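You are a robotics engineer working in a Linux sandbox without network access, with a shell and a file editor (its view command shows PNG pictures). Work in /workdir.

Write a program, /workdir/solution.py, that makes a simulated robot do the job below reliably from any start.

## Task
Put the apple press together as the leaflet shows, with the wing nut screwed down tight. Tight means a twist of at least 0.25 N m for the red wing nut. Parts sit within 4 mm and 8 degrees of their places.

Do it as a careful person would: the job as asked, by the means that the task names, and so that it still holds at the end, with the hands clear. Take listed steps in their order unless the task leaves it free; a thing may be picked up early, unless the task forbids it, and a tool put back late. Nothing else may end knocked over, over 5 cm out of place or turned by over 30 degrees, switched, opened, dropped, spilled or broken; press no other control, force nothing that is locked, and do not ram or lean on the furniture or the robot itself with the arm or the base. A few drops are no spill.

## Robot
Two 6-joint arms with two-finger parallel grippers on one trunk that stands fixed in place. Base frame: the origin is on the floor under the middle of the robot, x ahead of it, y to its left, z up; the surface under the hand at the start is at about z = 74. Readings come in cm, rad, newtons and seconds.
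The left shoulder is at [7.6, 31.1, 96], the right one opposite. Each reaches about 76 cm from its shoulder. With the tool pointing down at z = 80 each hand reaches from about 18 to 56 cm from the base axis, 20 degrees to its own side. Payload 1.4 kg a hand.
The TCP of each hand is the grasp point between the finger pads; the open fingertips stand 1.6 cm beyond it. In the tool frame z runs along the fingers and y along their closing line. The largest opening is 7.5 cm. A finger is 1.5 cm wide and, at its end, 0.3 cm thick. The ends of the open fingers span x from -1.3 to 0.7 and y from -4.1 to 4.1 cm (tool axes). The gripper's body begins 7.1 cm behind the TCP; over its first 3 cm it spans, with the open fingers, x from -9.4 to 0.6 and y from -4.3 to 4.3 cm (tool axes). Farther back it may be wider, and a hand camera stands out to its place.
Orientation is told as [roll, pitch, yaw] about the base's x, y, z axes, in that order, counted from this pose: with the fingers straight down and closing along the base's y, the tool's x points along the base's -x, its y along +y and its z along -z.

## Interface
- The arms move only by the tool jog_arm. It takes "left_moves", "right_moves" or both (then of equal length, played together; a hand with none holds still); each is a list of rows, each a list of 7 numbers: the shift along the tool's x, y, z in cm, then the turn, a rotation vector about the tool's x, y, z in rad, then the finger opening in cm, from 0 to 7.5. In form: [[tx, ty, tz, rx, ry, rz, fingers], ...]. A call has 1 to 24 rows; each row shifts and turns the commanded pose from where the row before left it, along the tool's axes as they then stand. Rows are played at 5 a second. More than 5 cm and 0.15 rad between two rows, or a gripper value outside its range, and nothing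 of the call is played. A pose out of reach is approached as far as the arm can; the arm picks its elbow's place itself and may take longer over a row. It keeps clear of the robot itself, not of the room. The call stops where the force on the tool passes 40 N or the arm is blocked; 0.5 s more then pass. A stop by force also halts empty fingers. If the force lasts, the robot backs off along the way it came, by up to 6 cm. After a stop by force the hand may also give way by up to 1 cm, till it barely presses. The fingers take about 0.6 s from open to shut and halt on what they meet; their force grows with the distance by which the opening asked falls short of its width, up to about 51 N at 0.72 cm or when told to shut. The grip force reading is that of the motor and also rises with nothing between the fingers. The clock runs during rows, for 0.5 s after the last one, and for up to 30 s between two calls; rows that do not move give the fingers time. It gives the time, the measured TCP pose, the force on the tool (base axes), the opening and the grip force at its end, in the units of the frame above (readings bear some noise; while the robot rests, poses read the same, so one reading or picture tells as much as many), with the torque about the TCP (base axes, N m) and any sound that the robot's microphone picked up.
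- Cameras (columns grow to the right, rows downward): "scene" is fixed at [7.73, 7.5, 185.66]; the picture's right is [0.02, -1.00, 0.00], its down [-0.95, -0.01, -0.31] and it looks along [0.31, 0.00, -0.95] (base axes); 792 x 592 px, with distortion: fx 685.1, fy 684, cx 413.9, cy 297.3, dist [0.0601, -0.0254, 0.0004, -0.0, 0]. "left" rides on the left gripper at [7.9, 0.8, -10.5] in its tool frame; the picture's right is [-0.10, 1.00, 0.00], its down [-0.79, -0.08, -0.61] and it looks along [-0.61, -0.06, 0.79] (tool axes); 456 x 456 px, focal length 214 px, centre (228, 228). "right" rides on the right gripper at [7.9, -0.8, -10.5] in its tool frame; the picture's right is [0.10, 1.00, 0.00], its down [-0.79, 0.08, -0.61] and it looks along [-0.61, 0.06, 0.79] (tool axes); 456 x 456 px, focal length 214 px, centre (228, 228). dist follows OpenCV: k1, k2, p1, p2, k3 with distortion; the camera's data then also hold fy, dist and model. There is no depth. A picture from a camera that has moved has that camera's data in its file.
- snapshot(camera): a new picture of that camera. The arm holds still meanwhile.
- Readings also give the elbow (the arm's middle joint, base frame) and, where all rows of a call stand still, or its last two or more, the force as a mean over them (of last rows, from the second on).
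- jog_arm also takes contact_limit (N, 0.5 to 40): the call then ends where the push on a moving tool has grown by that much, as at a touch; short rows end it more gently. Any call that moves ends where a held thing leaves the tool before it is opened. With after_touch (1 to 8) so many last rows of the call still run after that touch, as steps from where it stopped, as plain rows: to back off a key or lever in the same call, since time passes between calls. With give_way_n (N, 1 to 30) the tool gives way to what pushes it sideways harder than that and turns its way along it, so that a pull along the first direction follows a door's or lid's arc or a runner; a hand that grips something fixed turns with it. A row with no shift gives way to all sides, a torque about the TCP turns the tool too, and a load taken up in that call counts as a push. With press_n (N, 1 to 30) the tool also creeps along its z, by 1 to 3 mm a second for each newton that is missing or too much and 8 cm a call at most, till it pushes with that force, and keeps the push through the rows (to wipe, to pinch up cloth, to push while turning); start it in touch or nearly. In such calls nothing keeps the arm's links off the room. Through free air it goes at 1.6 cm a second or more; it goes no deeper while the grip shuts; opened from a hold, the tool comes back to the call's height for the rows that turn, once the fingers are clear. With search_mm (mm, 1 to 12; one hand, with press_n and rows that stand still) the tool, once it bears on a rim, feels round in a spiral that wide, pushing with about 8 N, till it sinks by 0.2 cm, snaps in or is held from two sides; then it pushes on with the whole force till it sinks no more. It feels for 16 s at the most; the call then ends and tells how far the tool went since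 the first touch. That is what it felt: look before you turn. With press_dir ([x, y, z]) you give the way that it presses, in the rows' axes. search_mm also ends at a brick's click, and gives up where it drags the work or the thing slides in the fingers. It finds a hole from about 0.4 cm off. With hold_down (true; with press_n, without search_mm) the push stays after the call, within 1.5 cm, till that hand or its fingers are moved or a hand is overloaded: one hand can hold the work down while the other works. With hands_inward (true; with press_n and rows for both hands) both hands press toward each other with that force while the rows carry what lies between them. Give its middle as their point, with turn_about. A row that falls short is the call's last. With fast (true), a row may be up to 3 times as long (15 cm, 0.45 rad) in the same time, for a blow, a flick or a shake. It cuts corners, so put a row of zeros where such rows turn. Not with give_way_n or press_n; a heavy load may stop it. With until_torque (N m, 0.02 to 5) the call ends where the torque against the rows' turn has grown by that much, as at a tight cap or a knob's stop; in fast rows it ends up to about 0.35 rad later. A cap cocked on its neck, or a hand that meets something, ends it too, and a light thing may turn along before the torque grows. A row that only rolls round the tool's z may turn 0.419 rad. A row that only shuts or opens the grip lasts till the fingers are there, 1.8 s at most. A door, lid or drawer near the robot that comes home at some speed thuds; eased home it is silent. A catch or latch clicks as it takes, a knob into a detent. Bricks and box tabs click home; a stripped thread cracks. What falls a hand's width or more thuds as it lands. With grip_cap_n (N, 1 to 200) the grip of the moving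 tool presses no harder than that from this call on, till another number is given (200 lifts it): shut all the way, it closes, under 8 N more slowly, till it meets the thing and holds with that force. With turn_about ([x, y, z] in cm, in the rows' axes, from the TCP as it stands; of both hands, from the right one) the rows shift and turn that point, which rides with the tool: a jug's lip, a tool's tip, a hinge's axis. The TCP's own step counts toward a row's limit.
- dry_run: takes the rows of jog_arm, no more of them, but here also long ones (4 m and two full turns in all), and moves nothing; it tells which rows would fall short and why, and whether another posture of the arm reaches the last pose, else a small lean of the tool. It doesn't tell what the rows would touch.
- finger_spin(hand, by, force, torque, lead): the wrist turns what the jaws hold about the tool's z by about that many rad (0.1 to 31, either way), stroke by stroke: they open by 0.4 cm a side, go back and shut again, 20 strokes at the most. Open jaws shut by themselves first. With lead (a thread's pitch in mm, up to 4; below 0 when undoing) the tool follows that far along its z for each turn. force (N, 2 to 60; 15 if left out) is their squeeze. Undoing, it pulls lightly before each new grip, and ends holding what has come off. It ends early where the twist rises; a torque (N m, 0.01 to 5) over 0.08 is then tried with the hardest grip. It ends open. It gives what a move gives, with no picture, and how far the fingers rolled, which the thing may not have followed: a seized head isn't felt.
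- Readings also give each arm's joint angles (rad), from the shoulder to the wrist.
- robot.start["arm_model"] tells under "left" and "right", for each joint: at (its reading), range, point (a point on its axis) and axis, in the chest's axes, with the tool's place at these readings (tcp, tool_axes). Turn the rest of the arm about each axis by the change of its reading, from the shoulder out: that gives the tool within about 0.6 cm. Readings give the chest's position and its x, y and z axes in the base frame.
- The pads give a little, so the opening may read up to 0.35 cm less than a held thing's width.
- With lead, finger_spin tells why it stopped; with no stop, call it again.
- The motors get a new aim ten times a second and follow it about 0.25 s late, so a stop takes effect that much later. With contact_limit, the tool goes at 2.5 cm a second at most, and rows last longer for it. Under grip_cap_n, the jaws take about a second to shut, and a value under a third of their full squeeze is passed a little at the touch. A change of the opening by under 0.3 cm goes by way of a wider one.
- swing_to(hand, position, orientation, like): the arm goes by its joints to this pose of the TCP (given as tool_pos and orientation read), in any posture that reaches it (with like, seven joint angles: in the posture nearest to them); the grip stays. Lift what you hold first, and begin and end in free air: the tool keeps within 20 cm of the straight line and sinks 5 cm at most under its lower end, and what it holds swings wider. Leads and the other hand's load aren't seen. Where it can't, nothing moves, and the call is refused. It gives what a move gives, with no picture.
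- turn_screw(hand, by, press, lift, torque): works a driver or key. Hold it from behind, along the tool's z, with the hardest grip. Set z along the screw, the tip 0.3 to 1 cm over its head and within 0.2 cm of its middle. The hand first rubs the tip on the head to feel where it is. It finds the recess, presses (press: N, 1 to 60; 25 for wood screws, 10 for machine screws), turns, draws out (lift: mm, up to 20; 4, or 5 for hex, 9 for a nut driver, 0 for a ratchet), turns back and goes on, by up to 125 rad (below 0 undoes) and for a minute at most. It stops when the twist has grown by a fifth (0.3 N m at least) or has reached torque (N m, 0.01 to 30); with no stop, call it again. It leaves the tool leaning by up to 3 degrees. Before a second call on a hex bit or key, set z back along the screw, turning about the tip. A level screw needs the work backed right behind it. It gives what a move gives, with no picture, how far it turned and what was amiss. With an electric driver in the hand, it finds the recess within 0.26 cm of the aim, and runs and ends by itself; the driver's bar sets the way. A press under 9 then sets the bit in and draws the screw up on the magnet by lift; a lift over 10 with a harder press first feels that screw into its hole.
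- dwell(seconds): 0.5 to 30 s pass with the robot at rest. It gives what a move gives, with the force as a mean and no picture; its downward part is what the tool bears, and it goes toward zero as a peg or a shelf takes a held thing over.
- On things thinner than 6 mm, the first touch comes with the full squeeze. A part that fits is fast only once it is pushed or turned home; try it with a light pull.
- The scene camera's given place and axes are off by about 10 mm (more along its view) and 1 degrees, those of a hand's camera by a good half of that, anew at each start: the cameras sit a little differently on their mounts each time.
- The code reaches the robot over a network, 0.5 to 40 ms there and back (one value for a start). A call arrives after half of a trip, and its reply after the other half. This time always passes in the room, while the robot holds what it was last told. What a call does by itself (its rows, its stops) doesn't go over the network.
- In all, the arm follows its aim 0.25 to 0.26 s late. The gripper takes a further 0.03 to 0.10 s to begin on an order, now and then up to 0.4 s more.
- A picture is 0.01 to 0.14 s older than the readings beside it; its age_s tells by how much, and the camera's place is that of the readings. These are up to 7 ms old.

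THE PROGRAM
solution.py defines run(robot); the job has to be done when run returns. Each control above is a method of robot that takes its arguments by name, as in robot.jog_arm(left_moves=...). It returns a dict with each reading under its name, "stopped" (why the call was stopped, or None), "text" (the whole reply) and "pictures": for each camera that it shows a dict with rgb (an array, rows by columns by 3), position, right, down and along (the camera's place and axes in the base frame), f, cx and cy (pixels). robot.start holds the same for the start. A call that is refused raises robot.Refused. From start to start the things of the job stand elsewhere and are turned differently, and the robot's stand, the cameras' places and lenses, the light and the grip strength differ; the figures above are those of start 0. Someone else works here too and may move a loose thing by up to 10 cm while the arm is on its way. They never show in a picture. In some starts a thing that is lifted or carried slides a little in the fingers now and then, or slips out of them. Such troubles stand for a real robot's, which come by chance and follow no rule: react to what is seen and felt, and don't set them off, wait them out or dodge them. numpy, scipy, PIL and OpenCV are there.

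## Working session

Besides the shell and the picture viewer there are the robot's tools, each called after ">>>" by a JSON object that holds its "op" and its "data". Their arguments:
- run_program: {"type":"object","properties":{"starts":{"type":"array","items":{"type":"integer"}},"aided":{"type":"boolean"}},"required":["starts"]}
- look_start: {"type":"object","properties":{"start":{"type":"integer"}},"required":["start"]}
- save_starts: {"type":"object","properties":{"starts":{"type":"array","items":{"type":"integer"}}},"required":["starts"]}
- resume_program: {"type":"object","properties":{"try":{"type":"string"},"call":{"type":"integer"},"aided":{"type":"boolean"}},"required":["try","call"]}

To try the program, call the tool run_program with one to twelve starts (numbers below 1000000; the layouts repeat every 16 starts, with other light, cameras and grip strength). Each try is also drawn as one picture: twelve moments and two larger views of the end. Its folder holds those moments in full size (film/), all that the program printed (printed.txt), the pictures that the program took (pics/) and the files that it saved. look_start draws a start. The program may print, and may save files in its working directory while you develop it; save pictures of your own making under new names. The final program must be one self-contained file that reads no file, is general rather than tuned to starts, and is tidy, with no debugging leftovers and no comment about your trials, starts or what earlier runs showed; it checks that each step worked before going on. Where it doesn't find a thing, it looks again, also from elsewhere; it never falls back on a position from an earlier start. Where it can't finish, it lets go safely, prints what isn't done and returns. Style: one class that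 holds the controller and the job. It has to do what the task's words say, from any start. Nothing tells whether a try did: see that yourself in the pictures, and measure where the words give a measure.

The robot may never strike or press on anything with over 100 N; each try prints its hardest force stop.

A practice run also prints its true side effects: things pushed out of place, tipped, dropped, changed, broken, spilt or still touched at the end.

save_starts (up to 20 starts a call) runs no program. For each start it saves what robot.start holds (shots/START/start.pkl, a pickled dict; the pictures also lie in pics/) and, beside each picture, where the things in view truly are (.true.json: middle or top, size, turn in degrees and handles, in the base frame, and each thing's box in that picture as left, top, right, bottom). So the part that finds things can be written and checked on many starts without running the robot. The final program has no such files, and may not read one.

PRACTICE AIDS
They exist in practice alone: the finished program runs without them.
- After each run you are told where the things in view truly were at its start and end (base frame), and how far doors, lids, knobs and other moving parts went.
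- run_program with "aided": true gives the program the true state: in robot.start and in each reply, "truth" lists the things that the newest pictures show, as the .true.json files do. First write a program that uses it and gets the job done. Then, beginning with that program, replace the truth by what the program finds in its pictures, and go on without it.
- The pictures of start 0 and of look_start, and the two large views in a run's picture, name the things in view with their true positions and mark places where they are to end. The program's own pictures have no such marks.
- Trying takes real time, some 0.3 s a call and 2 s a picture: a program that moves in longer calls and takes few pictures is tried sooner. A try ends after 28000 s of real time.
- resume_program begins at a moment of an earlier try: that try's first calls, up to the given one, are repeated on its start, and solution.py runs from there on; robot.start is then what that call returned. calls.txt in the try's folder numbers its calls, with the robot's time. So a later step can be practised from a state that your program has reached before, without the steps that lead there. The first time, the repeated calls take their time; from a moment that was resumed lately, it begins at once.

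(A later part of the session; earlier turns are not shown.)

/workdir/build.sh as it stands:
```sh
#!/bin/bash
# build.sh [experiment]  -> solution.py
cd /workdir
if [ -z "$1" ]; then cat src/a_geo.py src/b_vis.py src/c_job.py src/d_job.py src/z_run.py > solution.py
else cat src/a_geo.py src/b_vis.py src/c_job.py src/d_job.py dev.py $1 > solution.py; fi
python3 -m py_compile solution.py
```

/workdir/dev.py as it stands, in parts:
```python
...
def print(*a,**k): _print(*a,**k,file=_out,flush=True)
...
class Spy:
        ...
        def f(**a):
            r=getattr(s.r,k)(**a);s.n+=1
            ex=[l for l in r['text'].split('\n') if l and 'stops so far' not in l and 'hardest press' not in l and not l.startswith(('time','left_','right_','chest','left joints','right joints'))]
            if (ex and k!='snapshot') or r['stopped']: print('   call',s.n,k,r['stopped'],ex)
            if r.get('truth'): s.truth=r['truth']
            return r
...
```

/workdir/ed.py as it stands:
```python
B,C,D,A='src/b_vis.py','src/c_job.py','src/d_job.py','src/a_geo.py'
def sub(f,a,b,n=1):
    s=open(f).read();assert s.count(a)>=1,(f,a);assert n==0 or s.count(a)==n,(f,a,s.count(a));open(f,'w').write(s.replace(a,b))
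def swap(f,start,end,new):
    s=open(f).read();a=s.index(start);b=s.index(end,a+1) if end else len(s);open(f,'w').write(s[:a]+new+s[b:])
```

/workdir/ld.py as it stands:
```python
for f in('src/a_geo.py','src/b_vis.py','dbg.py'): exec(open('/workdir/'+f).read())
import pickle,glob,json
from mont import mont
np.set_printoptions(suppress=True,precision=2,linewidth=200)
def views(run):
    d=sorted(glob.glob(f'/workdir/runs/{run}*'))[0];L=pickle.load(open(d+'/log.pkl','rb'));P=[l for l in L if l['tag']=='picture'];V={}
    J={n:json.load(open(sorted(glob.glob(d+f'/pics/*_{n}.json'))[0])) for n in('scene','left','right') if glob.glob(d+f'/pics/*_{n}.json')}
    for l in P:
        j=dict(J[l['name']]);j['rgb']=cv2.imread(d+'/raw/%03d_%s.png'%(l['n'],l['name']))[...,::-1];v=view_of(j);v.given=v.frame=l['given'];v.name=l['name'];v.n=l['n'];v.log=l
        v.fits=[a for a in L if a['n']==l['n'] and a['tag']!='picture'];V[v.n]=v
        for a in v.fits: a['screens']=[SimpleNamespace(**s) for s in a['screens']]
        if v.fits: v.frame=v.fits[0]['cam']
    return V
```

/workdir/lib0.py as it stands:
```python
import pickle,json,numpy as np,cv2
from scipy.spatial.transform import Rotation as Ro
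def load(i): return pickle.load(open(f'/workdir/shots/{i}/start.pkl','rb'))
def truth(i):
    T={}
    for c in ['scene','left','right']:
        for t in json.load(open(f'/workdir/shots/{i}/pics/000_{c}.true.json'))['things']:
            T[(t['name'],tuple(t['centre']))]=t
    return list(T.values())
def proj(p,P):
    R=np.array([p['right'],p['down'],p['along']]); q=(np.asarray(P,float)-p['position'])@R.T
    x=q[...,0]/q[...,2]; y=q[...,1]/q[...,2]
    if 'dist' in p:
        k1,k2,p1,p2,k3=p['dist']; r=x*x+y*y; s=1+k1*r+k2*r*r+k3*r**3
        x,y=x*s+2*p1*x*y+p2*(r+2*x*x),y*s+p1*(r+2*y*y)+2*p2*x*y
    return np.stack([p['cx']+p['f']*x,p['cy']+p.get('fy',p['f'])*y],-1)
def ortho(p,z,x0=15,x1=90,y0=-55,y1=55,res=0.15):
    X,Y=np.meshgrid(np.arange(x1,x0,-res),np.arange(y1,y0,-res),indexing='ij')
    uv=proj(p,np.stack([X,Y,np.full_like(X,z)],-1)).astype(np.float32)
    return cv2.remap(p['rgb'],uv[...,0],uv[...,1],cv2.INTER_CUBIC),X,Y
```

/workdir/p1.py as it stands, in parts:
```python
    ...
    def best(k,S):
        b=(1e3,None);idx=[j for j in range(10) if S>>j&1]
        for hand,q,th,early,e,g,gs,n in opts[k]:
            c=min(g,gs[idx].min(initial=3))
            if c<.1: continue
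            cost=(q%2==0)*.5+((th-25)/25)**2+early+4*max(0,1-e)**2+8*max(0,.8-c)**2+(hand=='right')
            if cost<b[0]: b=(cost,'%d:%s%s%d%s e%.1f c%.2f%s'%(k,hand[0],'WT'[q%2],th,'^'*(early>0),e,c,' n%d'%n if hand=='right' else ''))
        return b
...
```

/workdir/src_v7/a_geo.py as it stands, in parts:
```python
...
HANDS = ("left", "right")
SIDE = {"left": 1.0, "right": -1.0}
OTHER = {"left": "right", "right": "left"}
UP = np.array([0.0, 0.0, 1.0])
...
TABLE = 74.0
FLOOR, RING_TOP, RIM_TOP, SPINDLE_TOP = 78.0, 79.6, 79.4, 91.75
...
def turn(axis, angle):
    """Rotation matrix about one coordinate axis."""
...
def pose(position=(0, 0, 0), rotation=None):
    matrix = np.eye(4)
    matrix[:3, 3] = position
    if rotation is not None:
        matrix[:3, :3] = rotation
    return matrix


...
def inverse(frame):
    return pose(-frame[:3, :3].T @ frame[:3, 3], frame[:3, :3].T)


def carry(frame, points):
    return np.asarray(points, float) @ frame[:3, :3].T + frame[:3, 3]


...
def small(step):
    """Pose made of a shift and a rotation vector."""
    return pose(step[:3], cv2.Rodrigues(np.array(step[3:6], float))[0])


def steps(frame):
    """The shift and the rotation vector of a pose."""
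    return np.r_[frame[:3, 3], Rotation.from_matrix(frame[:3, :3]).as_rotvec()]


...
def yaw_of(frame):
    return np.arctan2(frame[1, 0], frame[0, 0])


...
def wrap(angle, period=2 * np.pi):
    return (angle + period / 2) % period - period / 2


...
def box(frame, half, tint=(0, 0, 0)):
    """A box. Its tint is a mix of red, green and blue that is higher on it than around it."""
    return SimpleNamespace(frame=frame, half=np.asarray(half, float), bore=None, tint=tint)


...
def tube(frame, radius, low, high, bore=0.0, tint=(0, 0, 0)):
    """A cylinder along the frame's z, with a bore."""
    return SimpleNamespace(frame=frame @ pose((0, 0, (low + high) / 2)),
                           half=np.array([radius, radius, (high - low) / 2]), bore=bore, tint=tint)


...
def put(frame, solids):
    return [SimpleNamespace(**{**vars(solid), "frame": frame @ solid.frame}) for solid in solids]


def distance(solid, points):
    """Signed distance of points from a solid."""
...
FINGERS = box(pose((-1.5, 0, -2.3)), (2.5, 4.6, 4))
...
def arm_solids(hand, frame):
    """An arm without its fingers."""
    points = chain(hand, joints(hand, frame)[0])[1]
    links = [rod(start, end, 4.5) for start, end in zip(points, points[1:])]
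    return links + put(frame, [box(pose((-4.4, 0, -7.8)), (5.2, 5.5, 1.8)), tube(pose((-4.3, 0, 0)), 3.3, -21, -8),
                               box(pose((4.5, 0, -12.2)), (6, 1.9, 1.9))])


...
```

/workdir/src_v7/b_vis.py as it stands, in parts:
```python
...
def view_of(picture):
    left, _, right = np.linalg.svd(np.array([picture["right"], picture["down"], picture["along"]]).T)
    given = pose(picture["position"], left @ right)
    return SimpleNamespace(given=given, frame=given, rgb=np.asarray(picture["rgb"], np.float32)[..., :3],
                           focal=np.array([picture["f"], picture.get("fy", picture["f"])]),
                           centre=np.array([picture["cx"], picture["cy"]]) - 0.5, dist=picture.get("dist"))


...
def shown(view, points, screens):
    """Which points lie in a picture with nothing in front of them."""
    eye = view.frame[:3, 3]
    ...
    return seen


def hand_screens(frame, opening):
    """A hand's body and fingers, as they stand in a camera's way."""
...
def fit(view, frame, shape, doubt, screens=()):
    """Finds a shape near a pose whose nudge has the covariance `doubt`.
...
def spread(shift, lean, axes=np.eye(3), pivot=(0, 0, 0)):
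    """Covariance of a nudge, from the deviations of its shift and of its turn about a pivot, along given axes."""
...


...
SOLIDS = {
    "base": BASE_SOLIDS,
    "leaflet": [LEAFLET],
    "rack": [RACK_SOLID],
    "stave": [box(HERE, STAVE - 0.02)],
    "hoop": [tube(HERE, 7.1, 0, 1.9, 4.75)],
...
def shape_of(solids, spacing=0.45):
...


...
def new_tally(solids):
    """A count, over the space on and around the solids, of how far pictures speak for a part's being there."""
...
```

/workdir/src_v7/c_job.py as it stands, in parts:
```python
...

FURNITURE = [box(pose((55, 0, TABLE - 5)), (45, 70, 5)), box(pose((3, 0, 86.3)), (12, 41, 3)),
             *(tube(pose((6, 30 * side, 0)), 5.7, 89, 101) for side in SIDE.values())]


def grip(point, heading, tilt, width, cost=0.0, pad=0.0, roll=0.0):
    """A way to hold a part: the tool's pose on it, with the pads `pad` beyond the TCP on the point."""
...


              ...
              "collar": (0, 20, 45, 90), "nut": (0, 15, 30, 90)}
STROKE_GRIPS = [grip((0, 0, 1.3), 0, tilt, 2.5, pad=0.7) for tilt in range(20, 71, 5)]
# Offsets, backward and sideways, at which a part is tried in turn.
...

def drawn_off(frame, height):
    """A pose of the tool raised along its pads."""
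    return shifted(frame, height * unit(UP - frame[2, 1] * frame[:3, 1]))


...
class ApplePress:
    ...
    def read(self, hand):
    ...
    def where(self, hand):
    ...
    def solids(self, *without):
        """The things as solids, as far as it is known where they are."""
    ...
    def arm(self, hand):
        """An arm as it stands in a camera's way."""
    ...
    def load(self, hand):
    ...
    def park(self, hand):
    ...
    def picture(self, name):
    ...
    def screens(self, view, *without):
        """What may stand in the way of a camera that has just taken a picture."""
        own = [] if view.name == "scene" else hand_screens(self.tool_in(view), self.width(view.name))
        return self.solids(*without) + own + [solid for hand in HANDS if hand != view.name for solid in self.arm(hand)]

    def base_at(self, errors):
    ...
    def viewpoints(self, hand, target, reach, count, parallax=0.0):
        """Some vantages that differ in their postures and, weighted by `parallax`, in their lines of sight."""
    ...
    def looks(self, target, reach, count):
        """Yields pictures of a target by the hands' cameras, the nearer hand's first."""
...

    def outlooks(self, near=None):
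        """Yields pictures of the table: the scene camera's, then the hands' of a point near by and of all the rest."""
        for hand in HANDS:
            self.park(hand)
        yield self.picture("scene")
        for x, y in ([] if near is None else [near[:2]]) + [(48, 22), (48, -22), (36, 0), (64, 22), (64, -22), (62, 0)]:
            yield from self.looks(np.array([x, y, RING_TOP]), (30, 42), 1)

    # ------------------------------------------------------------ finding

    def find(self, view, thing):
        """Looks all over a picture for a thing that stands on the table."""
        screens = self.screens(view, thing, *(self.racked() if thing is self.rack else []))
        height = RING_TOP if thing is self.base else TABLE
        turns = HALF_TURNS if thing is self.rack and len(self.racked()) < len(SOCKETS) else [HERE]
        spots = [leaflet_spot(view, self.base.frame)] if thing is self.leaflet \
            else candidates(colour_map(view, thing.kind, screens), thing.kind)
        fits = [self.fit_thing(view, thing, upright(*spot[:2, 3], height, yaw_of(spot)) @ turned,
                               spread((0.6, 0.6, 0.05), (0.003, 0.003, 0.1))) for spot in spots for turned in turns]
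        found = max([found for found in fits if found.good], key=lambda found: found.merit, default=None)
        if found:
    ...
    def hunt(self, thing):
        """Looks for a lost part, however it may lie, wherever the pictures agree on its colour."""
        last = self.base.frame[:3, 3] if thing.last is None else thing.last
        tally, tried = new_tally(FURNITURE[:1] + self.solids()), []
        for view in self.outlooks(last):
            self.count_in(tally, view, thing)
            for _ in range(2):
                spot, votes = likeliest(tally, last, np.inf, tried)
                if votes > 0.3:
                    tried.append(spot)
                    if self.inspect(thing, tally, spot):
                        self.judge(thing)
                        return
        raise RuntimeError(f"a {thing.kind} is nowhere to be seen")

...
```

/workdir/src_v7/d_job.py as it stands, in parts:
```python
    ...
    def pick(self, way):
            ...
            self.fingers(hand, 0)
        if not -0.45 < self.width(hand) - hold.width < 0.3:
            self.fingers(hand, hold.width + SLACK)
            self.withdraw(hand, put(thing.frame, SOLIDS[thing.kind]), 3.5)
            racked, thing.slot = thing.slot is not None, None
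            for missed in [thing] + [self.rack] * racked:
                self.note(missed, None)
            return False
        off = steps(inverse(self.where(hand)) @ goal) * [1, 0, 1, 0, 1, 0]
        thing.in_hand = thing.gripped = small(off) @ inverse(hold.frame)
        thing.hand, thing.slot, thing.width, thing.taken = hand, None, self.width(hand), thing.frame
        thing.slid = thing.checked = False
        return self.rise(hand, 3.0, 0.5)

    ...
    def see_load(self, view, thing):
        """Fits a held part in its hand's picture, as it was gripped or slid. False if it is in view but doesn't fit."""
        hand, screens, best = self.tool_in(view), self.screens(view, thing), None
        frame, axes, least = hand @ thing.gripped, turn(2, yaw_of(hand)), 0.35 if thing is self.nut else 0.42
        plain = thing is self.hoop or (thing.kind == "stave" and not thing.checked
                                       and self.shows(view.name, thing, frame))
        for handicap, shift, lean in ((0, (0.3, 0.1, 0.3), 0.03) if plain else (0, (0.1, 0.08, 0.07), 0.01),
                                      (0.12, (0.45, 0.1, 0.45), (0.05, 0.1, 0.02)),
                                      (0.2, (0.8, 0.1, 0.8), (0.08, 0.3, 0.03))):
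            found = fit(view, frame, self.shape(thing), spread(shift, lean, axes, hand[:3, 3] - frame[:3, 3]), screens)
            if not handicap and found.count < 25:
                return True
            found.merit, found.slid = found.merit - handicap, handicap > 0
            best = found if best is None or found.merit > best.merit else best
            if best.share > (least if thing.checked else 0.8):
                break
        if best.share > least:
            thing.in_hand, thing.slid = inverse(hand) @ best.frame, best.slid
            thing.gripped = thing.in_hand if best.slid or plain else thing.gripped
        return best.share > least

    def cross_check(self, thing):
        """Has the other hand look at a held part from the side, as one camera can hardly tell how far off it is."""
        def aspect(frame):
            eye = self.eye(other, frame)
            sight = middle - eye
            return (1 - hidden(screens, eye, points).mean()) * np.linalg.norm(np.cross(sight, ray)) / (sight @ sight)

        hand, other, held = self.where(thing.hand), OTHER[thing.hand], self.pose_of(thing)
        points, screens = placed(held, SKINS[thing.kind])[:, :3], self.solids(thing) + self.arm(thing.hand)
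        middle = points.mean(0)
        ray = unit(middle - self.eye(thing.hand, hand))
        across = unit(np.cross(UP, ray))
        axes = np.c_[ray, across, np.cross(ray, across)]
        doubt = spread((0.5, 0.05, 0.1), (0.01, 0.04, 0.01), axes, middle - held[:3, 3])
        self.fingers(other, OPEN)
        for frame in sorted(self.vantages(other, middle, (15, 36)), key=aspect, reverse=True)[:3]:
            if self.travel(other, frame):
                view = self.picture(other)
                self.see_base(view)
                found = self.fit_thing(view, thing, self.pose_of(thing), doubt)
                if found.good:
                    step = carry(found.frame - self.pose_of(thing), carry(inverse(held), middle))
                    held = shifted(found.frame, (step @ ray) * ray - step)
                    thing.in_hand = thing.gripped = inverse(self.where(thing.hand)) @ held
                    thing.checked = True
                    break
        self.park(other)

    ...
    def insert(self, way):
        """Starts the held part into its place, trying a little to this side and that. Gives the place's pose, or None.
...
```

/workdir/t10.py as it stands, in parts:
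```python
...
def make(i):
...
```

View /workdir/v/a.jpg

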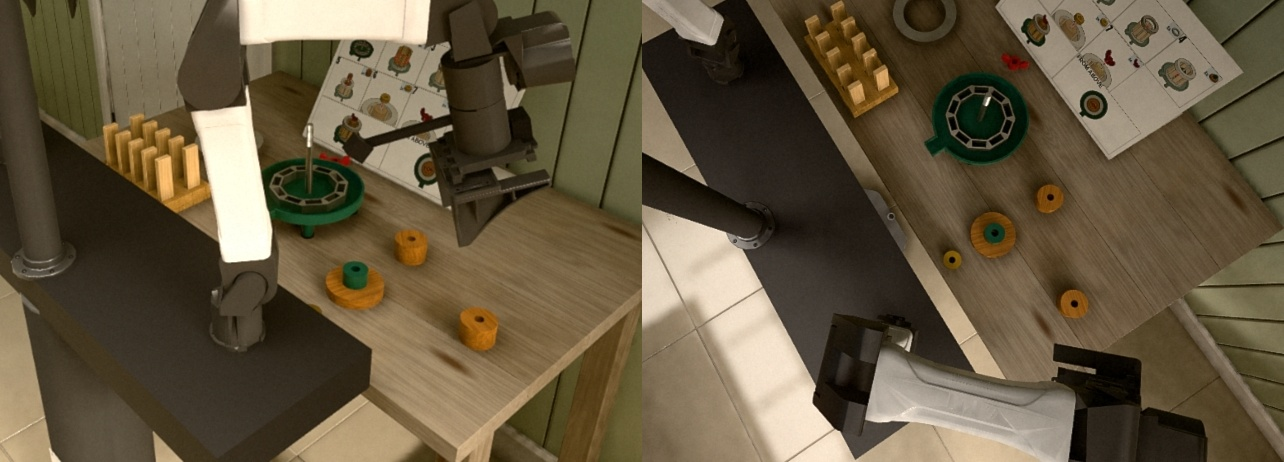

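```bash
cd /workdir && grep "^PICK" runs/033_start86/dbg.txt | head -12 | cut -c1-100; awk '/PICK 167/{f=1} /PICK 361/{f=0} f' runs/033_start86/dbg.txt | grep "sight\|lower" | cut -c1-150 | head -40
```

```text
PICK 38 stave left w 2.8 tilt 35 place 7 early 0.0 cost 17.4 [40.3 44.5 80. ]
PICK 108 stave left w 1.2 tilt 55 place 6 early 0.0 cost 11.7 [46.12 43.37 80.02]
PICK 138 stave left w 1.2 tilt 30 place 5 early 0.0 cost 9.0 [39.5  40.66 80.02]
PICK 167 stave left w 1.2 tilt 30 place 4 early 0.0 cost 8.8 [45.31 39.46 79.97]
PICK 361 stave left w 1.2 tilt 25 place 4 early 0.0 cost 8.5 [39.   18.   78.98]
PICK 546 stave left w 1.2 tilt 35 place 4 early 0.0 cost 9.1 [39.   18.   78.98]
PICK 565 stave left w 2.8 tilt 60 place move early 0.0 cost 13.4 [37.4 13.  74.6]
PICK 590 stave left w 1.2 tilt 20 place 4 early 0.0 cost 10.4 [39.   18.   78.98]
PICK 773 stave left w 1.2 tilt 40 place 4 early 0.0 cost 10.7 [39.   18.   78.98]
PICK 802 stave left w 1.2 tilt 50 place 8 early 0.0 cost 10.2 [38.6  36.49 79.93]
PICK 831 stave left w 1.2 tilt 25 place 3 early 0.0 cost 8.9 [44.47 35.32 79.93]
PICK 859 stave left w 1.2 tilt 30 place 9 early 0.0 cost 8.3 [37.81 32.49 79.95]
   sight 177 free [-0.47 -2.77 31.63 -0.44  0.08 -4.31]  [([51.2, 6.7, 86.1], -125.0, 0)]
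   lower 18.0 True  [ 0.06 -0.09 18.42 -0.05  0.07  0.14] [0.1, 0.3, 1.1]
   lower 8.5 False [17, 16, 15, 15] [ 1.25 -0.48 14.6  -0.32 -0.51  0.2 ] [0.3, 1.2, 12.8]
   sight 188 free [ 1.46 -0.31 24.97  0.93  0.41  0.5 ]  [([51.4, 6.9, 85.5], -121.0, 1)]
   lower 18.0 True  [ 0.14  0.17 18.36 -0.05 -0.01 -0.2 ] [1.4, -1.2, 1.0]
   lower 8.5 False [15, 15, 14, 13] [-0.21 -0.64 13.37 -0.04 -0.09 -0.11] [-7.0, 2.3, 6.6]
   sight 199 free [ 0.79 -2.86 25.09 -0.06  0.23 -1.27]  [([51.3, 6.7, 85.5], -122.0, 0)]
   sight 206 free [ 1.07 -3.21 26.75 -0.33 -0.04 -1.05]  [([51.3, 6.7, 85.7], -122.0, 0)]
   lower 18.0 True  [ 0.19  0.52 18.05 -0.03  0.09 -0.01] [-0.3, 0.2, 0.5]
   lower 8.5 False [15, 15, 15, 14] [-0.34  0.45 13.72 -0.29 -0.3   0.16] [-1.4, 1.2, 10.3]
   sight 217 free [ 0.24 -1.05 24.45  0.04  0.16 -0.05]  [([51.3, 6.9, 85.4], -121.0, 0)]
   lower 18.0 True  [ 0.08 -0.16 17.91  0.   -0.16  0.04] [-2.7, 0.5, 1.7]
   lower 8.5 False [15, 15, 15, 14] [ 2.21 -0.58 13.7  -0.29 -0.79  0.15] [-0.1, -0.5, 10.9]
   sight 229 free [-0.62  1.29 24.47  0.13  0.16  0.05]  [([51.2, 7.1, 85.4], -120.0, 1)]
   lower 18.0 True  [ 0.4  -0.62 18.71 -0.01 -0.23 -0.06] [-4.8, 1.7, 0.6]
   lower 8.5 False [17, 15, 15, 14] [ 1.16 -0.98 14.22 -0.07 -0.33 -0.12] [-1.3, 0.5, 9.0]
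   sight 242 free [ 2.35 -0.93 23.86 -0.06 -0.13 -0.09]  [([51.5, 6.9, 85.4], -121.0, 1)]
   sight 249 free [ 3.66 -1.76 26.6   0.3   0.07 -0.12]  [([51.6, 6.8, 85.6], -121.0, 0)]
   lower 18.0 True  [-0.4   0.04 18.87 -0.1  -0.09  0.01] [0.4, -0.9, 1.1]
   lower 8.5 False [17, 15, 15, 14] [ 0.6  -0.64 14.44 -0.34 -0.54  0.04] [0.7, -0.3, 11.1]
   sight 260 free [ 0.14 -1.01 25.82 -0.22 -0.    0.3 ]  [([51.3, 6.9, 85.5], -120.0, 0)]
   lower 18.0 True  [ 0.89  0.61 18.33  0.08 -0.19  0.  ] [0.5, 0.4, 1.8]
   lower 8.5 False [16, 15, 15, 14] [ 1.45 -1.2  14.2  -0.2  -0.62 -0.11] [-0.5, -0.3, 9.8]
   sight 272 free [-1.91  1.72 23.96  0.26 -0.04 -0.22]  [([51.0, 7.1, 85.4], -121.0, 1)]
   lower 18.0 True  [-0.11  0.02 17.75 -0.14  0.08  0.05] [-4.6, 1.9, -0.4]
   lower 8.5 False [17, 15, 15, 14] [ 1.17 -0.82 14.32 -0.18 -0.51  0.06] [0.7, -0.2, 8.7]
   sight 285 free [ 4.06 -2.02 26.03 -0.09 -0.08 -0.15]  [([51.6, 6.8, 85.6], -120.0, 0)]
   sight 292 free [ 4.54 -2.82 27.6   0.28  0.11  0.18]  [([51.7, 6.7, 85.7], -120.0, 0)]
   lower 18.0 True  [ 0.03  0.3  19.4  -0.12 -0.24 -0.09] [-2.4, 0.0, 0.5]
   lower 8.5 False [18, 15, 14, 14, 13] [ 0.4   0.14 13.41 -0.2  -0.19 -0.04] [-6.0, 2.2, 7.7]
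   sight 304 free [ 0.57 -2.46 25.27 -0.34  0.12 -0.11]  [([51.3, 6.7, 85.5], -121.0, 0)]
   lower 18.0 True  [-0.64  0.4  17.37  0.09  0.05  0.02] [1.7, 0.0, 0.8]
   lower 8.5 False [15, 15, 14, 14] [ 0.02 -0.43 13.98  0.06 -0.07 -0.06] [-1.9, -1.0, 8.4]
   sight 316 free [ 2.17  0.3  26.08  0.33 -0.08 -0.01]  [([51.5, 7.0, 85.6], -121.0, 0)]
   lower 18.0 True  [-0.67 -0.42 18.23  0.02 -0.02 -0.2 ] [-0.9, 0.4, 0.1]
   lower 8.5 False [16, 15, 15, 14] [ 0.87 -1.37 14.47 -0.29 -0.23 -0.01] [-1.3, 0.7, 9.0]
   sight 328 free [-2.88  1.74 23.63 -0.07  0.15  0.11]  [([50.9, 7.2, 85.3], -121.0, 1)]
   sight 335 free [-2.54  1.82 24.86  0.    0.44  0.28]  [([51.0, 7.1, 85.5], -121.0, 0)]
   lower 18.0 True  [ 0.57  0.33 19.28 -0.09  0.03  0.09] [-1.0, 1.2, 1.2]
   lower 8.5 False [16, 15, 15, 14] [ 0.99 -1.05 13.86 -0.33 -0.5   0.03] [-3.6, 1.1, 8.7]
```

```bash
cd /workdir && awk '/PICK 138/{f=1} /sight 199/{f=0} f' runs/033_start86/dbg.txt | cut -c1-170 | head -44; grep -A3 "^left q\|^right q" runs/033_start86/dbg.txt | head -5
```

```text
PICK 138 stave left w 1.2 tilt 30 place 5 early 0.0 cost 9.0 [39.5  40.66 80.02]
  travel 140 left [39.51 40.64 87.92] True 3.6s t=283 off [-0.02  0.03  0.11  0.28  0.1   0.63]
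   fit 141 left fit_thing:rack share 0.61/428 [ 0.01 -0.04 -0.04  0.07 -0.14  0.76] sd [0.1 0.1 0.1 0.1 0.1 0.1]
   fit 141 left <genexpr>:stave share 0.85/69 [ 0.    0.01  0.03  0.08 -0.17 -0.11] sd [0.9 0.3 0.7 0.3 0.6 0.4]
   fit 141 left <genexpr>:stave share 0.85/69 [ 0.    0.01  0.03  0.09 -0.15 -0.11] sd [0.9 0.3 0.7 0.3 0.6 0.4]
  picked True 1.1
  travel 148 left [54.95  5.13 90.04] True 17.0s t=302 off [ 0.05  0.13  0.18  0.53 -0.36 -0.22]
   fit 149 left see_base share 0.82/375 [ 0.02  0.1  -0.01  0.01  0.13  0.15] sd [0.1 0.  0.1 0.  0.1 0.1]
   fit 149 left see_load:stave share 0.81/66 [ 0.05 -0.01  0.05  0.03  0.35  1.2 ] sd [1.  0.2 0.6 0.2 0.6 0.6]
   sight 149 free [ 0.89  0.6  31.48  0.55 -0.14  0.83]  [([54.6, 5.8, 86.1], -90.0, 1)]
   lower 18.0 True  [-0.3  -0.65 17.02 -0.12 -0.2  -0.42] [2.5, -1.1, -0.7]
   lower 8.5 True [16, 16, 11, 11] [-0.25 -0.59 11.13 -0.03 -0.27 -0.2 ] [-3.1, 0.7, -0.9]
   lower -3.0 True [9, 6, 1, 0] [ 0.65  0.52 -0.4  -0.02 -0.09 -0.08] [2.1, -0.3, 5.3]
   fit 164 left see_base share 0.80/370 [ 0.04  0.14 -0.05  0.03  0.17  0.17] sd [0.1 0.  0.1 0.  0.1 0.1]
   fit 164 left see_load:stave share 0.71/42 [-0.   -0.02  0.   -0.1   0.1  -0.02] sd [1.  0.2 0.3 0.2 0.5 0.5]
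   fit 164 left see_load:stave share 0.71/42 [-0.02 -0.01 -0.01 -0.04  0.47 -0.06] sd [3.2 0.6 1.  0.3 1.  1. ]
   fit 164 left see_load:stave share 0.71/42 [-0.01 -0.01 -0.01 -0.06  0.45 -0.14] sd [4.4 0.8 1.4 0.4 1.1 1.3]
   sight 164 press [ 0.36 -0.17  0.02 -0.14 -0.04 -0.14]  [([54.5, 5.7, 83.0], -91.0, 0)]
  inserted 164 True
   fit 167 left see_base share 0.82/355 [ 0.06  0.12  0.1  -0.05 -0.05  0.09] sd [0.1 0.  0.1 0.  0.1 0.1]
   fit 167 left fit_thing:stave share 0.83/71 [-0.02 -0.02  0.01 -0.08 -0.26 -0.65] sd [2.1 0.4 1.3 0.2 0.8 0.6]
  judge True stave [54.95  5.11 83.01] base [55.03 10.92] lean 0.3 [([54.6, 5.7, 83.0], -91.0, 0)]
  step None 67 s
PICK 167 stave left w 1.2 tilt 30 place 4 early 0.0 cost 8.8 [45.31 39.46 79.97]
  travel 169 left [45.3  39.45 87.87] True 3.1s t=333 off [-0.1  -0.09  0.21  0.27  0.26  0.74]
   fit 170 left fit_thing:rack share 0.60/256 [-0.04  0.01 -0.07  0.05 -0.02 -0.32] sd [0.2 0.1 0.1 0.1 0.1 0.1]
   fit 170 left <genexpr>:stave share 0.87/69 [-0.01  0.02  0.03  0.3  -0.23  0.19] sd [0.9 0.3 0.7 0.2 0.6 0.4]
   fit 170 left <genexpr>:stave share 0.86/69 [-0.01  0.02  0.02  0.34 -0.2   0.2 ] sd [0.9 0.3 0.7 0.2 0.6 0.4]
  picked True 1.1
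  travel 176 left [51.58  6.26 90.16] True 9.0s t=347 off [-0.05 -0.13  0.13 -0.2   0.06  0.11]
   fit 177 left see_base share 0.84/352 [-0.04 -0.07 -0.03 -0.03  0.04 -0.1 ] sd [0.1 0.  0.1 0.1 0.1 0.1]
   fit 177 left see_load:stave share 0.91/67 [-0.04 -0.18  0.11 -0.28  0.05 -4.51] sd [0.7 0.7 0.6 0.5 0.4 0.5]
   sight 177 free [-0.47 -2.77 31.63 -0.44  0.08 -4.31]  [([51.2, 6.7, 86.1], -125.0, 0)]
   lower 18.0 True  [ 0.06 -0.09 18.42 -0.05  0.07  0.14] [0.1, 0.3, 1.1]
   lower 8.5 False [17, 16, 15, 15] [ 1.25 -0.48 14.6  -0.32 -0.51  0.2 ] [0.3, 1.2, 12.8]
   fit 188 left see_base share 0.84/371 [-0.06 -0.11  0.01 -0.06  0.05 -0.12] sd [0.1 0.  0.1 0.  0.1 0.1]
   fit 188 left see_load:stave share 0.93/67 [-0.02  0.05  0.    0.99  0.61  0.28] sd [0.8 0.7 0.6 0.4 0.5 1.6]
   sight 188 free [ 1.46 -0.31 24.97  0.93  0.41  0.5 ]  [([51.4, 6.9, 85.5], -121.0, 1)]
   lower 18.0 True  [ 0.14  0.17 18.36 -0.05 -0.01 -0.2 ] [1.4, -1.2, 1.0]
   lower 8.5 False [15, 15, 14, 13] [-0.21 -0.64 13.37 -0.04 -0.09 -0.11] [-7.0, 2.3, 6.6]
   fit 199 left see_base share 0.84/358 [-0.01 -0.05  0.06 -0.12  0.   -0.05] sd [0.1 0.  0.1 0.  0.1 0.1]
   fit 199 left see_load:stave share 0.94/66 [ 0.   -0.03 -0.01 -0.04  0.32 -0.98] sd [0.8 0.7 0.6 0.4 0.5 0.5]
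left q [-1.09 -0.02 -0.03 -1.75  1.41 -1.73] sag [0.96 0.67 1.75] sh [-0.11  0.1   0.06] he [ 0.68 -0.36  0.07] [ 0.07  0.11 -0.28]
right q [-0.36  0.29 -0.13 -0.21 -0.67  0.1 ] sag [0.96 0.48 1.36] sh [ 0.02 -0.07 -0.04] he [ 0.76  0.57 -0.36] [ 0.38 -0.02 -0.41]
base [55.   10.95 79.6 ] -0.7761300927508811
real 3170 s sim 2086 s
  travel 1352 left [ 24.  47. 104.] True 6.9s t=2093 off [ 0.02 -0.09 -0.05 -0.01 -0.42  0.07]
```

```bash
cd /workdir && grep -B7 -A6 "shut .* 3.3" runs/033_start85/dbg.txt | grep -v "fit " | cut -c1-140 | head -24; cat > t38.py <<'EOF'
exec(open('ld.py').read())
import sys
shape=shape_of(SOLIDS['stave'],.3)
for run in sys.argv[1:]:
    V=views(run);o=[];last=-99
    for n,v in V.items():
        F=[a for a in v.fits if a['tag']=='see_load:stave']
        if not F: continue
        first=V.get(prev) is not None and any('rack' in a['tag'] or 'fit_thing:stave'==a['tag'] and a is V[prev].fits[0] for a in V[prev].fits) if (prev:=max(k for k in V if k<n)) else 0
        if not first: continue
        a=F[0];f=a['prior'];hand=v.frame@inverse(v.log['mount'][v.name]);axes=turn(2,yaw_of(hand))
        r=[fit(v,f,shape,spread((.3,.1,.3),l,axes,hand[:3,3]-f[:3,3]),a['screens']) for l in (.03,(.03,.03,.005))]
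        d=[(axes.T@(carry(x.frame,-5*UP)-carry(f,-5*UP))*10,wrap(yaw_of(x.frame)-yaw_of(f))*57.3) for x in r]
        o.append('%d%s y%.1f>%.1f s%.2f>%.2f f(%.1f,%.1f)>(%.1f,%.1f)'%(n,'T' if v.log['width'][v.name]<2 else 'W',d[0][1],d[1][1],r[0].share,r[1].share,*d[0][0][:2],*d[1][0][:2]) if abs(d[0][1])>1.3 else '')
    print(run,len(o),' | '.join(x for x in o if x),flush=True)
EOF
python3 t38.py 033_start86 033_start83 033_start85 032_start88 032_start82 032_start81
```

```text
   swivel 664 -92 True 5.95 0.07 [54.84 -5.62 90.81] -19
   swivel 669 -91 True 2.44 0.07 [54.84 -5.62 90.76] -110
   swivel 674 -90 True 5.94 0.04 [54.84 -5.62 90.72] 159
   nut True [54.87 -5.69 90.64] 69 [([54.5, -3.5, 92.2], 71.0, 0)]
   swivel 680 -91 True 2.44 0.14 [54.87 -5.69 90.64] 69
   swivel 686 -89 True 5.94 0.08 [54.87 -5.69 90.6 ] -22
   shut 690 3.3 51.6
   nut True [54.89 -5.66 90.64] -109 [([54.5, -3.5, 92.1], -107.0, 0)]
   shut 695 3.31 50.9
033_start86 14 119T y1.3>0.2 s0.82>0.84 f(-0.9,1.0)>(0.3,0.9) | 177T y-4.5>0.1 s0.90>0.79 f(-1.0,2.1)>(1.3,0.2) | 371T y-4.9>0.0 s0.87>0.65 f(-0.9,1.8)>(-0.9,0.4) | 602T y-4.9>0.0 s0.76>0.68 f(1.1,2.0)>(0.7,0.3)
033_start83 10 193T y-1.5>-0.2 s0.92>0.82 f(-0.5,2.1)>(-0.3,2.1)
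033_start85 10 150T y-1.7>-0.1 s0.85>0.69 f(-0.6,-0.2)>(-0.6,-0.4) | 317T y2.4>-0.0 s0.93>0.88 f(-2.0,0.5)>(-2.3,1.2)
032_start88 11 
032_start82 10 
032_start81 10 
```

```bash
cd /workdir && grep -A14 "shut 695" runs/033_start85/dbg.txt | cut -c1-140; grep -B9 "shut 690" runs/033_start85/dbg.txt | grep "fit "; grep -A2 "shut 690" runs/033_start85/dbg.txt | grep "fit " ; grep -c "shut" runs/03[0-3]_*/dbg.txt | grep -v ":0"; ls runs/033_start85/ov | tail -12 | tr '\n' ' '; python3 - <<'EOF'
import cv2,glob,numpy as np
F=sorted(glob.glob('runs/033_start85/ov/6[5-9]*')+glob.glob('runs/033_start85/ov/70*'))[-4:]
cv2.imwrite('v/a.jpg',np.hstack([cv2.imread(f)[::-1,::-1][380:760,270:650] for f in F]));print(F)
EOF
```

```text
   shut 695 3.31 50.9
   fit 699 right fit_thing:nut share 0.61/82 [-0.04 -0.03 -0.05 -0.01  0.04  1.04] sd [0.3 1.  0.2 0.2 0.2 0.4]
   fit 699 right fit_thing:nut share 0.39/85 [-0.04 -0.14 -0.02  0.02 -0.02 -3.29] sd [0.4 1.3 0.3 0.2 0.2 0.4]
   fit 699 right fit_thing:nut share 0.33/95 [-0.03 -0.13 -0.02  0.02  0.   -4.41] sd [0.3 1.3 0.4 0.2 0.2 0.7]
   fit 699 right fit_thing:nut share 0.30/104 [-0.04 -0.11 -0.04  0.01 -0.01  4.88] sd [0.3 1.1 0.3 0.2 0.2 3. ]
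   fit 699 right fit_thing:nut share 0.32/105 [-0.04 -0.09 -0.04  0.01 -0.01  2.16] sd [0.3 1.2 0.3 0.2 0.2 5.2]
   fit 699 right fit_thing:nut share 0.31/99 [-0.01 -0.07 -0.04  0.01  0.01 -0.65] sd [0.4 1.1 0.3 0.2 0.2 6.6]
   fit 699 right fit_thing:nut share 0.30/107 [-0.02  0.01 -0.06  0.02  0.    8.39] sd [0.4 1.2 0.3 0.2 0.2 1.6]
   fit 699 right fit_thing:nut share 0.34/94 [-0.03 -0.02 -0.05  0.02  0.01 16.51] sd [0.4 1.2 0.3 0.2 0.2 0.7]
   fit 699 right fit_thing:nut share 0.54/88 [-0.04 -0.03 -0.04  0.02  0.01 16.08] sd [0.3 1.  0.2 0.2 0.2 0.7]
   nut True [54.85 -5.69 90.6 ] -108 [([54.5, -3.5, 92.1], -107.0, 0)]
   swivel 702 -92 True 2.44 0.08 [54.85 -5.69 90.6 ] -108
   swivel 708 -91 True 5.94 0.04 [54.85 -5.69 90.55] 160
   fit 712 right fit_thing:nut share 0.59/71 [-0.03  0.08 -0.03  0.01  0.03 -0.22] sd [0.4 1.4 0.3 0.2 0.2 0.3]
   nut True [54.82 -5.6  90.48] 69 [([54.5, -3.5, 92.0], 72.0, 0)]
   fit 678 right fit_thing:nut share 0.57/82 [ 0.03 -0.07 -0.03  0.05  0.03 -1.33] sd [0.3 1.1 0.3 0.2 0.2 0.4]
   fit 694 right fit_thing:nut share 0.66/82 [ 0.02  0.03  0.09  0.07 -0.03  1.01] sd [0.3 1.1 0.2 0.2 0.2 0.4]
   fit 694 right fit_thing:nut share 0.44/88 [ 0.   -0.09  0.11  0.05  0.03 -3.54] sd [0.4 1.3 0.3 0.2 0.2 0.4]
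runs/033_start85/dbg.txt:2
545_left.jpg 548_right.jpg 573_right.jpg 594_right.jpg 615_right.jpg 636_right.jpg 657_right.jpg 678_right.jpg 694_right.jpg 699_right.jpg 712_right.jpg 725_right.jpg ['runs/033_start85/ov/657_right.jpg', 'runs/033_start85/ov/678_right.jpg', 'runs/033_start85/ov/694_right.jpg', 'runs/033_start85/ov/699_right.jpg']
```

View /workdir/v/a.jpg

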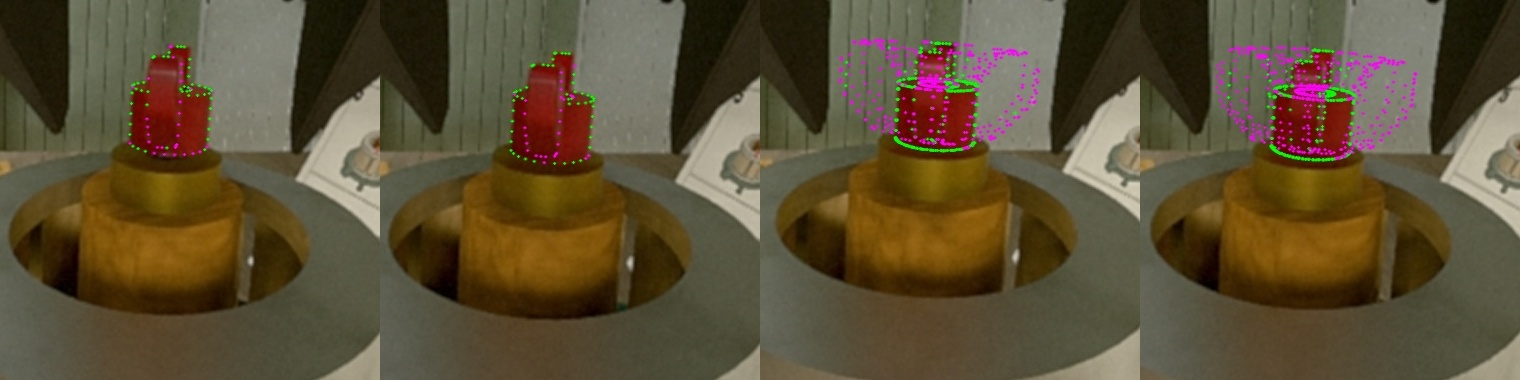

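```bash
cd /workdir && cat > e.py <<'EOF'
from ed import *
sub(C,'STROKE_GRIPS = [grip((0, 0, 1.3),','STROKE_GRIPS = [grip((0, 0, 1.45),')
# in-hand poses stay between the pads
sub(C,'''def drawn_off(''','''def slid_to(gripped, seen):
    """How a part lies in the hand after sliding between the pads from one pose as far toward another as they allow."""
    return small(steps(seen @ inverse(gripped)) * [1, 0, 1, 0, 1, 0]) @ gripped


def drawn_off(''')
sub(D,'''        off = steps(inverse(self.where(hand)) @ goal) * [1, 0, 1, 0, 1, 0]
        thing.in_hand = thing.gripped = small(off) @ inverse(hold.frame)
''','''        thing.in_hand = thing.gripped = slid_to(inverse(hold.frame), inverse(self.where(hand)) @ thing.frame @ turned)
''')
sub(D,'''            found = fit(view, frame, self.shape(thing), spread(shift, lean, axes, hand[:3, 3] - frame[:3, 3]), screens)
''','''            lean = np.minimum(lean, (1, 1, 0.005 if thing.kind == "stave" else 1))  # flat pads keep flat faces in line
            found = fit(view, frame, self.shape(thing), spread(shift, lean, axes, hand[:3, 3] - frame[:3, 3]), screens)
''')
sub(D,'''            thing.gripped = thing.in_hand if best.slid or plain else thing.gripped
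''','''            thing.gripped = slid_to(thing.gripped, thing.in_hand) if best.slid or plain else thing.gripped
''')
sub(D,'''                    thing.in_hand = thing.gripped = inverse(self.where(thing.hand)) @ held
                    thing.checked = True
''','''                    thing.in_hand = inverse(self.where(thing.hand)) @ held
                    thing.gripped, thing.checked = slid_to(thing.gripped, thing.in_hand), True
''')
# the robot's own body screens too; look first where the scene camera is blind
sub(C,'''        return self.solids(*without) + own + [solid for hand in HANDS if hand != view.name for solid in self.arm(hand)]
''','''        arms = [solid for hand in HANDS if hand != view.name for solid in self.arm(hand)]
        return self.solids(*without) + own + arms + TRUNK
''')
sub(C,'''FURNITURE = [box(pose((55, 0, TABLE - 5)), (45, 70, 5)), box(pose((3, 0, 86.3)), (12, 41, 3)),
             *(tube(pose((6, 30 * side, 0)), 5.7, 89, 101) for side in SIDE.values())]
''','''TABLE_SOLID = box(pose((55, 0, TABLE - 5)), (45, 70, 5))
TRUNK = [box(pose((3, 0, 86.3)), (12, 41, 3)), *(tube(pose((6, 30 * side, 0)), 5.7, 89, 101) for side in (1, -1))]
FURNITURE = [TABLE_SOLID] + TRUNK
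''')
sub(C,'new_tally(FURNITURE[:1] + self.solids())','new_tally([TABLE_SOLID] + self.solids())')
swap(C,'    def outlooks(','    # ------------------------------------------------------------ finding','''    def outlooks(self, near=None):
        """Yields pictures of the table: the scene camera's, then the hands' of a point near by and of what is least seen."""
        def count_seen(view, reach):
            close = np.linalg.norm(points - view.frame[:3, 3], axis=1) < reach
            seen[close & shown(view, points, self.screens(view))] += 1
            return view

        points = np.array(list(product(range(23, 76, 2), range(-47, 48, 2), [TABLE + 1.0])))
        points = points[np.min([distance(solid, points) for solid in [TABLE_SOLID] + self.solids()], 0) > 0.5]
        spots, seen = [np.array([x, y, TABLE + 3]) for x, y in product((27, 45, 63), (-36, -12, 12, 36))], np.zeros(len(points))
        for hand in HANDS:
            self.park(hand)
        yield count_seen(self.picture("scene"), np.inf)
        if near is not None:
            spots.insert(0, np.r_[near[:2], RING_TOP])
        while spots:
            for view in self.looks(spots.pop(0) if near is not None else None, (30, 42), 1):
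                yield count_seen(view, 45)

''')
EOF
echo
```

```text
(no output)
```

```bash
cd /workdir && python3 - <<'EOF'
s=open('e.py').read()
a=s.index("swap(C,'    def outlooks(")
s=s[:a]+'''swap(C,'    def outlooks(','    # ------------------------------------------------------------ finding',\'\'\'    def outlooks(self, near=None):
        """Yields pictures of the table: the scene camera's, then the hands' of a point near by and of all the rest.

        What the scene camera sees least of comes first.
        """
        for hand in HANDS:
            self.park(hand)
        view = self.picture("scene")
        around, screens = np.array(list(product(range(-4, 9, 2), range(-12, 13, 2), [0]))), self.screens(view)
        spots = sorted(OUTLOOKS, key=lambda spot: shown(view, spot + around, screens).sum())
        yield view
        for spot in spots if near is None else [np.r_[near[:2], RING_TOP]] + spots:
            yield from self.looks(spot, (28, 40), 1)

\'\'\')
sub(C,\'\'\'SLACK = 1.3\'\'\',\'\'\'OUTLOOKS = np.array(list(product((27, 45, 63), (-36, -12, 12, 36), [TABLE + 2.0])))  # points that cover the table
SLACK = 1.3\'\'\')
sub(C,\'\'\'FURNITURE = [TABLE_SOLID] + TRUNK
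\'\'\',\'\'\'FURNITURE = [TABLE_SOLID] + TRUNK
UNEXPLORED = box(pose((65, 0, TABLE)), (35, 35, SPINDLE_TOP - TABLE))  # kept out of till the base is found
\'\'\')
sub(C,\'\'\'        return FURNITURE + self.solids(*self.load(hand)) + arm_solids(OTHER[hand], other) + put(other, [FINGERS])
\'\'\',\'\'\'        things = [UNEXPLORED] if self.base.frame is None else self.solids(*self.load(hand))
        return FURNITURE + things + arm_solids(OTHER[hand], other) + put(other, [FINGERS])
\'\'\')
'''
open('e.py','w').write(s)
EOF
python3 e.py && ./build.sh && cat > t39.py <<'EOF'
import sys;A=sys.argv[1:];sys.argv=sys.argv[:1];__name__='x'
exec(open('t10.py').read())
for i in map(int,A):
    j=make(i);P=np.array(list(product(range(22,78,4),range(-48,49,4),[TABLE+.8])));seen=np.zeros(len(P),int);o=[]
    v0=view_of(j.robot.start['pictures']['left']);j.reading['left_gripper_width']=j.reading['right_gripper_width']=7.5
    for spot in OUTLOOKS:
        k=''
        for h in HANDS:
            for f in j.viewpoints(h,spot,(28,40),1,10.):
                v0.frame=f@j.mount[h];e=v0.frame[:3,3];s=shown(v0,P,j.solids(*j.parts[10:])+TRUNK+hand_screens(f,7.5))&(np.linalg.norm(P-e,axis=1)<45)
                seen+=s;k+=h[0]+'%d'%np.degrees(np.arccos(-f[2,2]))
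        o.append('(%d,%d)%s'%(*spot[:2],k))
    print(i,' '.join(o))
    for row in seen.reshape(14,-1)[::-1]: print(''.join('.' if c==0 else str(min(c,9)) for c in row[::-1]))
EOF
python3 t39.py 12 8
```

```text
12 (27,-36)l41r6 (27,-12)l25r12 (27,12)l14r21 (27,36)l6r34 (45,-36)l45r18 (45,-12)l23r21 (45,12)l16r27 (45,36)l24r38 (63,-36)l52r27 (63,-12)l38r29 (63,12)l27r35 (63,36)l33r50
111123331..........2.....
11233333.........3532211.
1233333446754544556542211
1333335665665354566643221
1333357776544434566554321
233546577731..12697656543
11232226742....3578775553
22331..4562.....467854554
12111..5655.....476775543
22232..6565....6668665443
23332..344644256667665443
11332..365456556657655333
1234556654446454345543333
1233333533345454334333333
8 (27,-36)l45r6 (27,-12)l25r5 (27,12)l14r21 (27,36)l6r44 (45,-36)l46r17 (45,-12)l33r13 (45,12)l25r26 (45,36)l11r48 (63,-36)l51r27 (63,-12)l43r28 (63,12)l34r47 (63,36)l23r52
....11111.....13332221111
.112222321....24444333111
1122234553....25445544311
1112335776.....5645675331
111.333766.....5677886541
22.....677....67768877644
22.....6797..799878876433
11.....489999788767776533
2433466667889877686875543
3444667757799878777554432
3444666656668776766554442
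3444567655556665556433332
2333345544345455556333332
1222233433245455454333331
```

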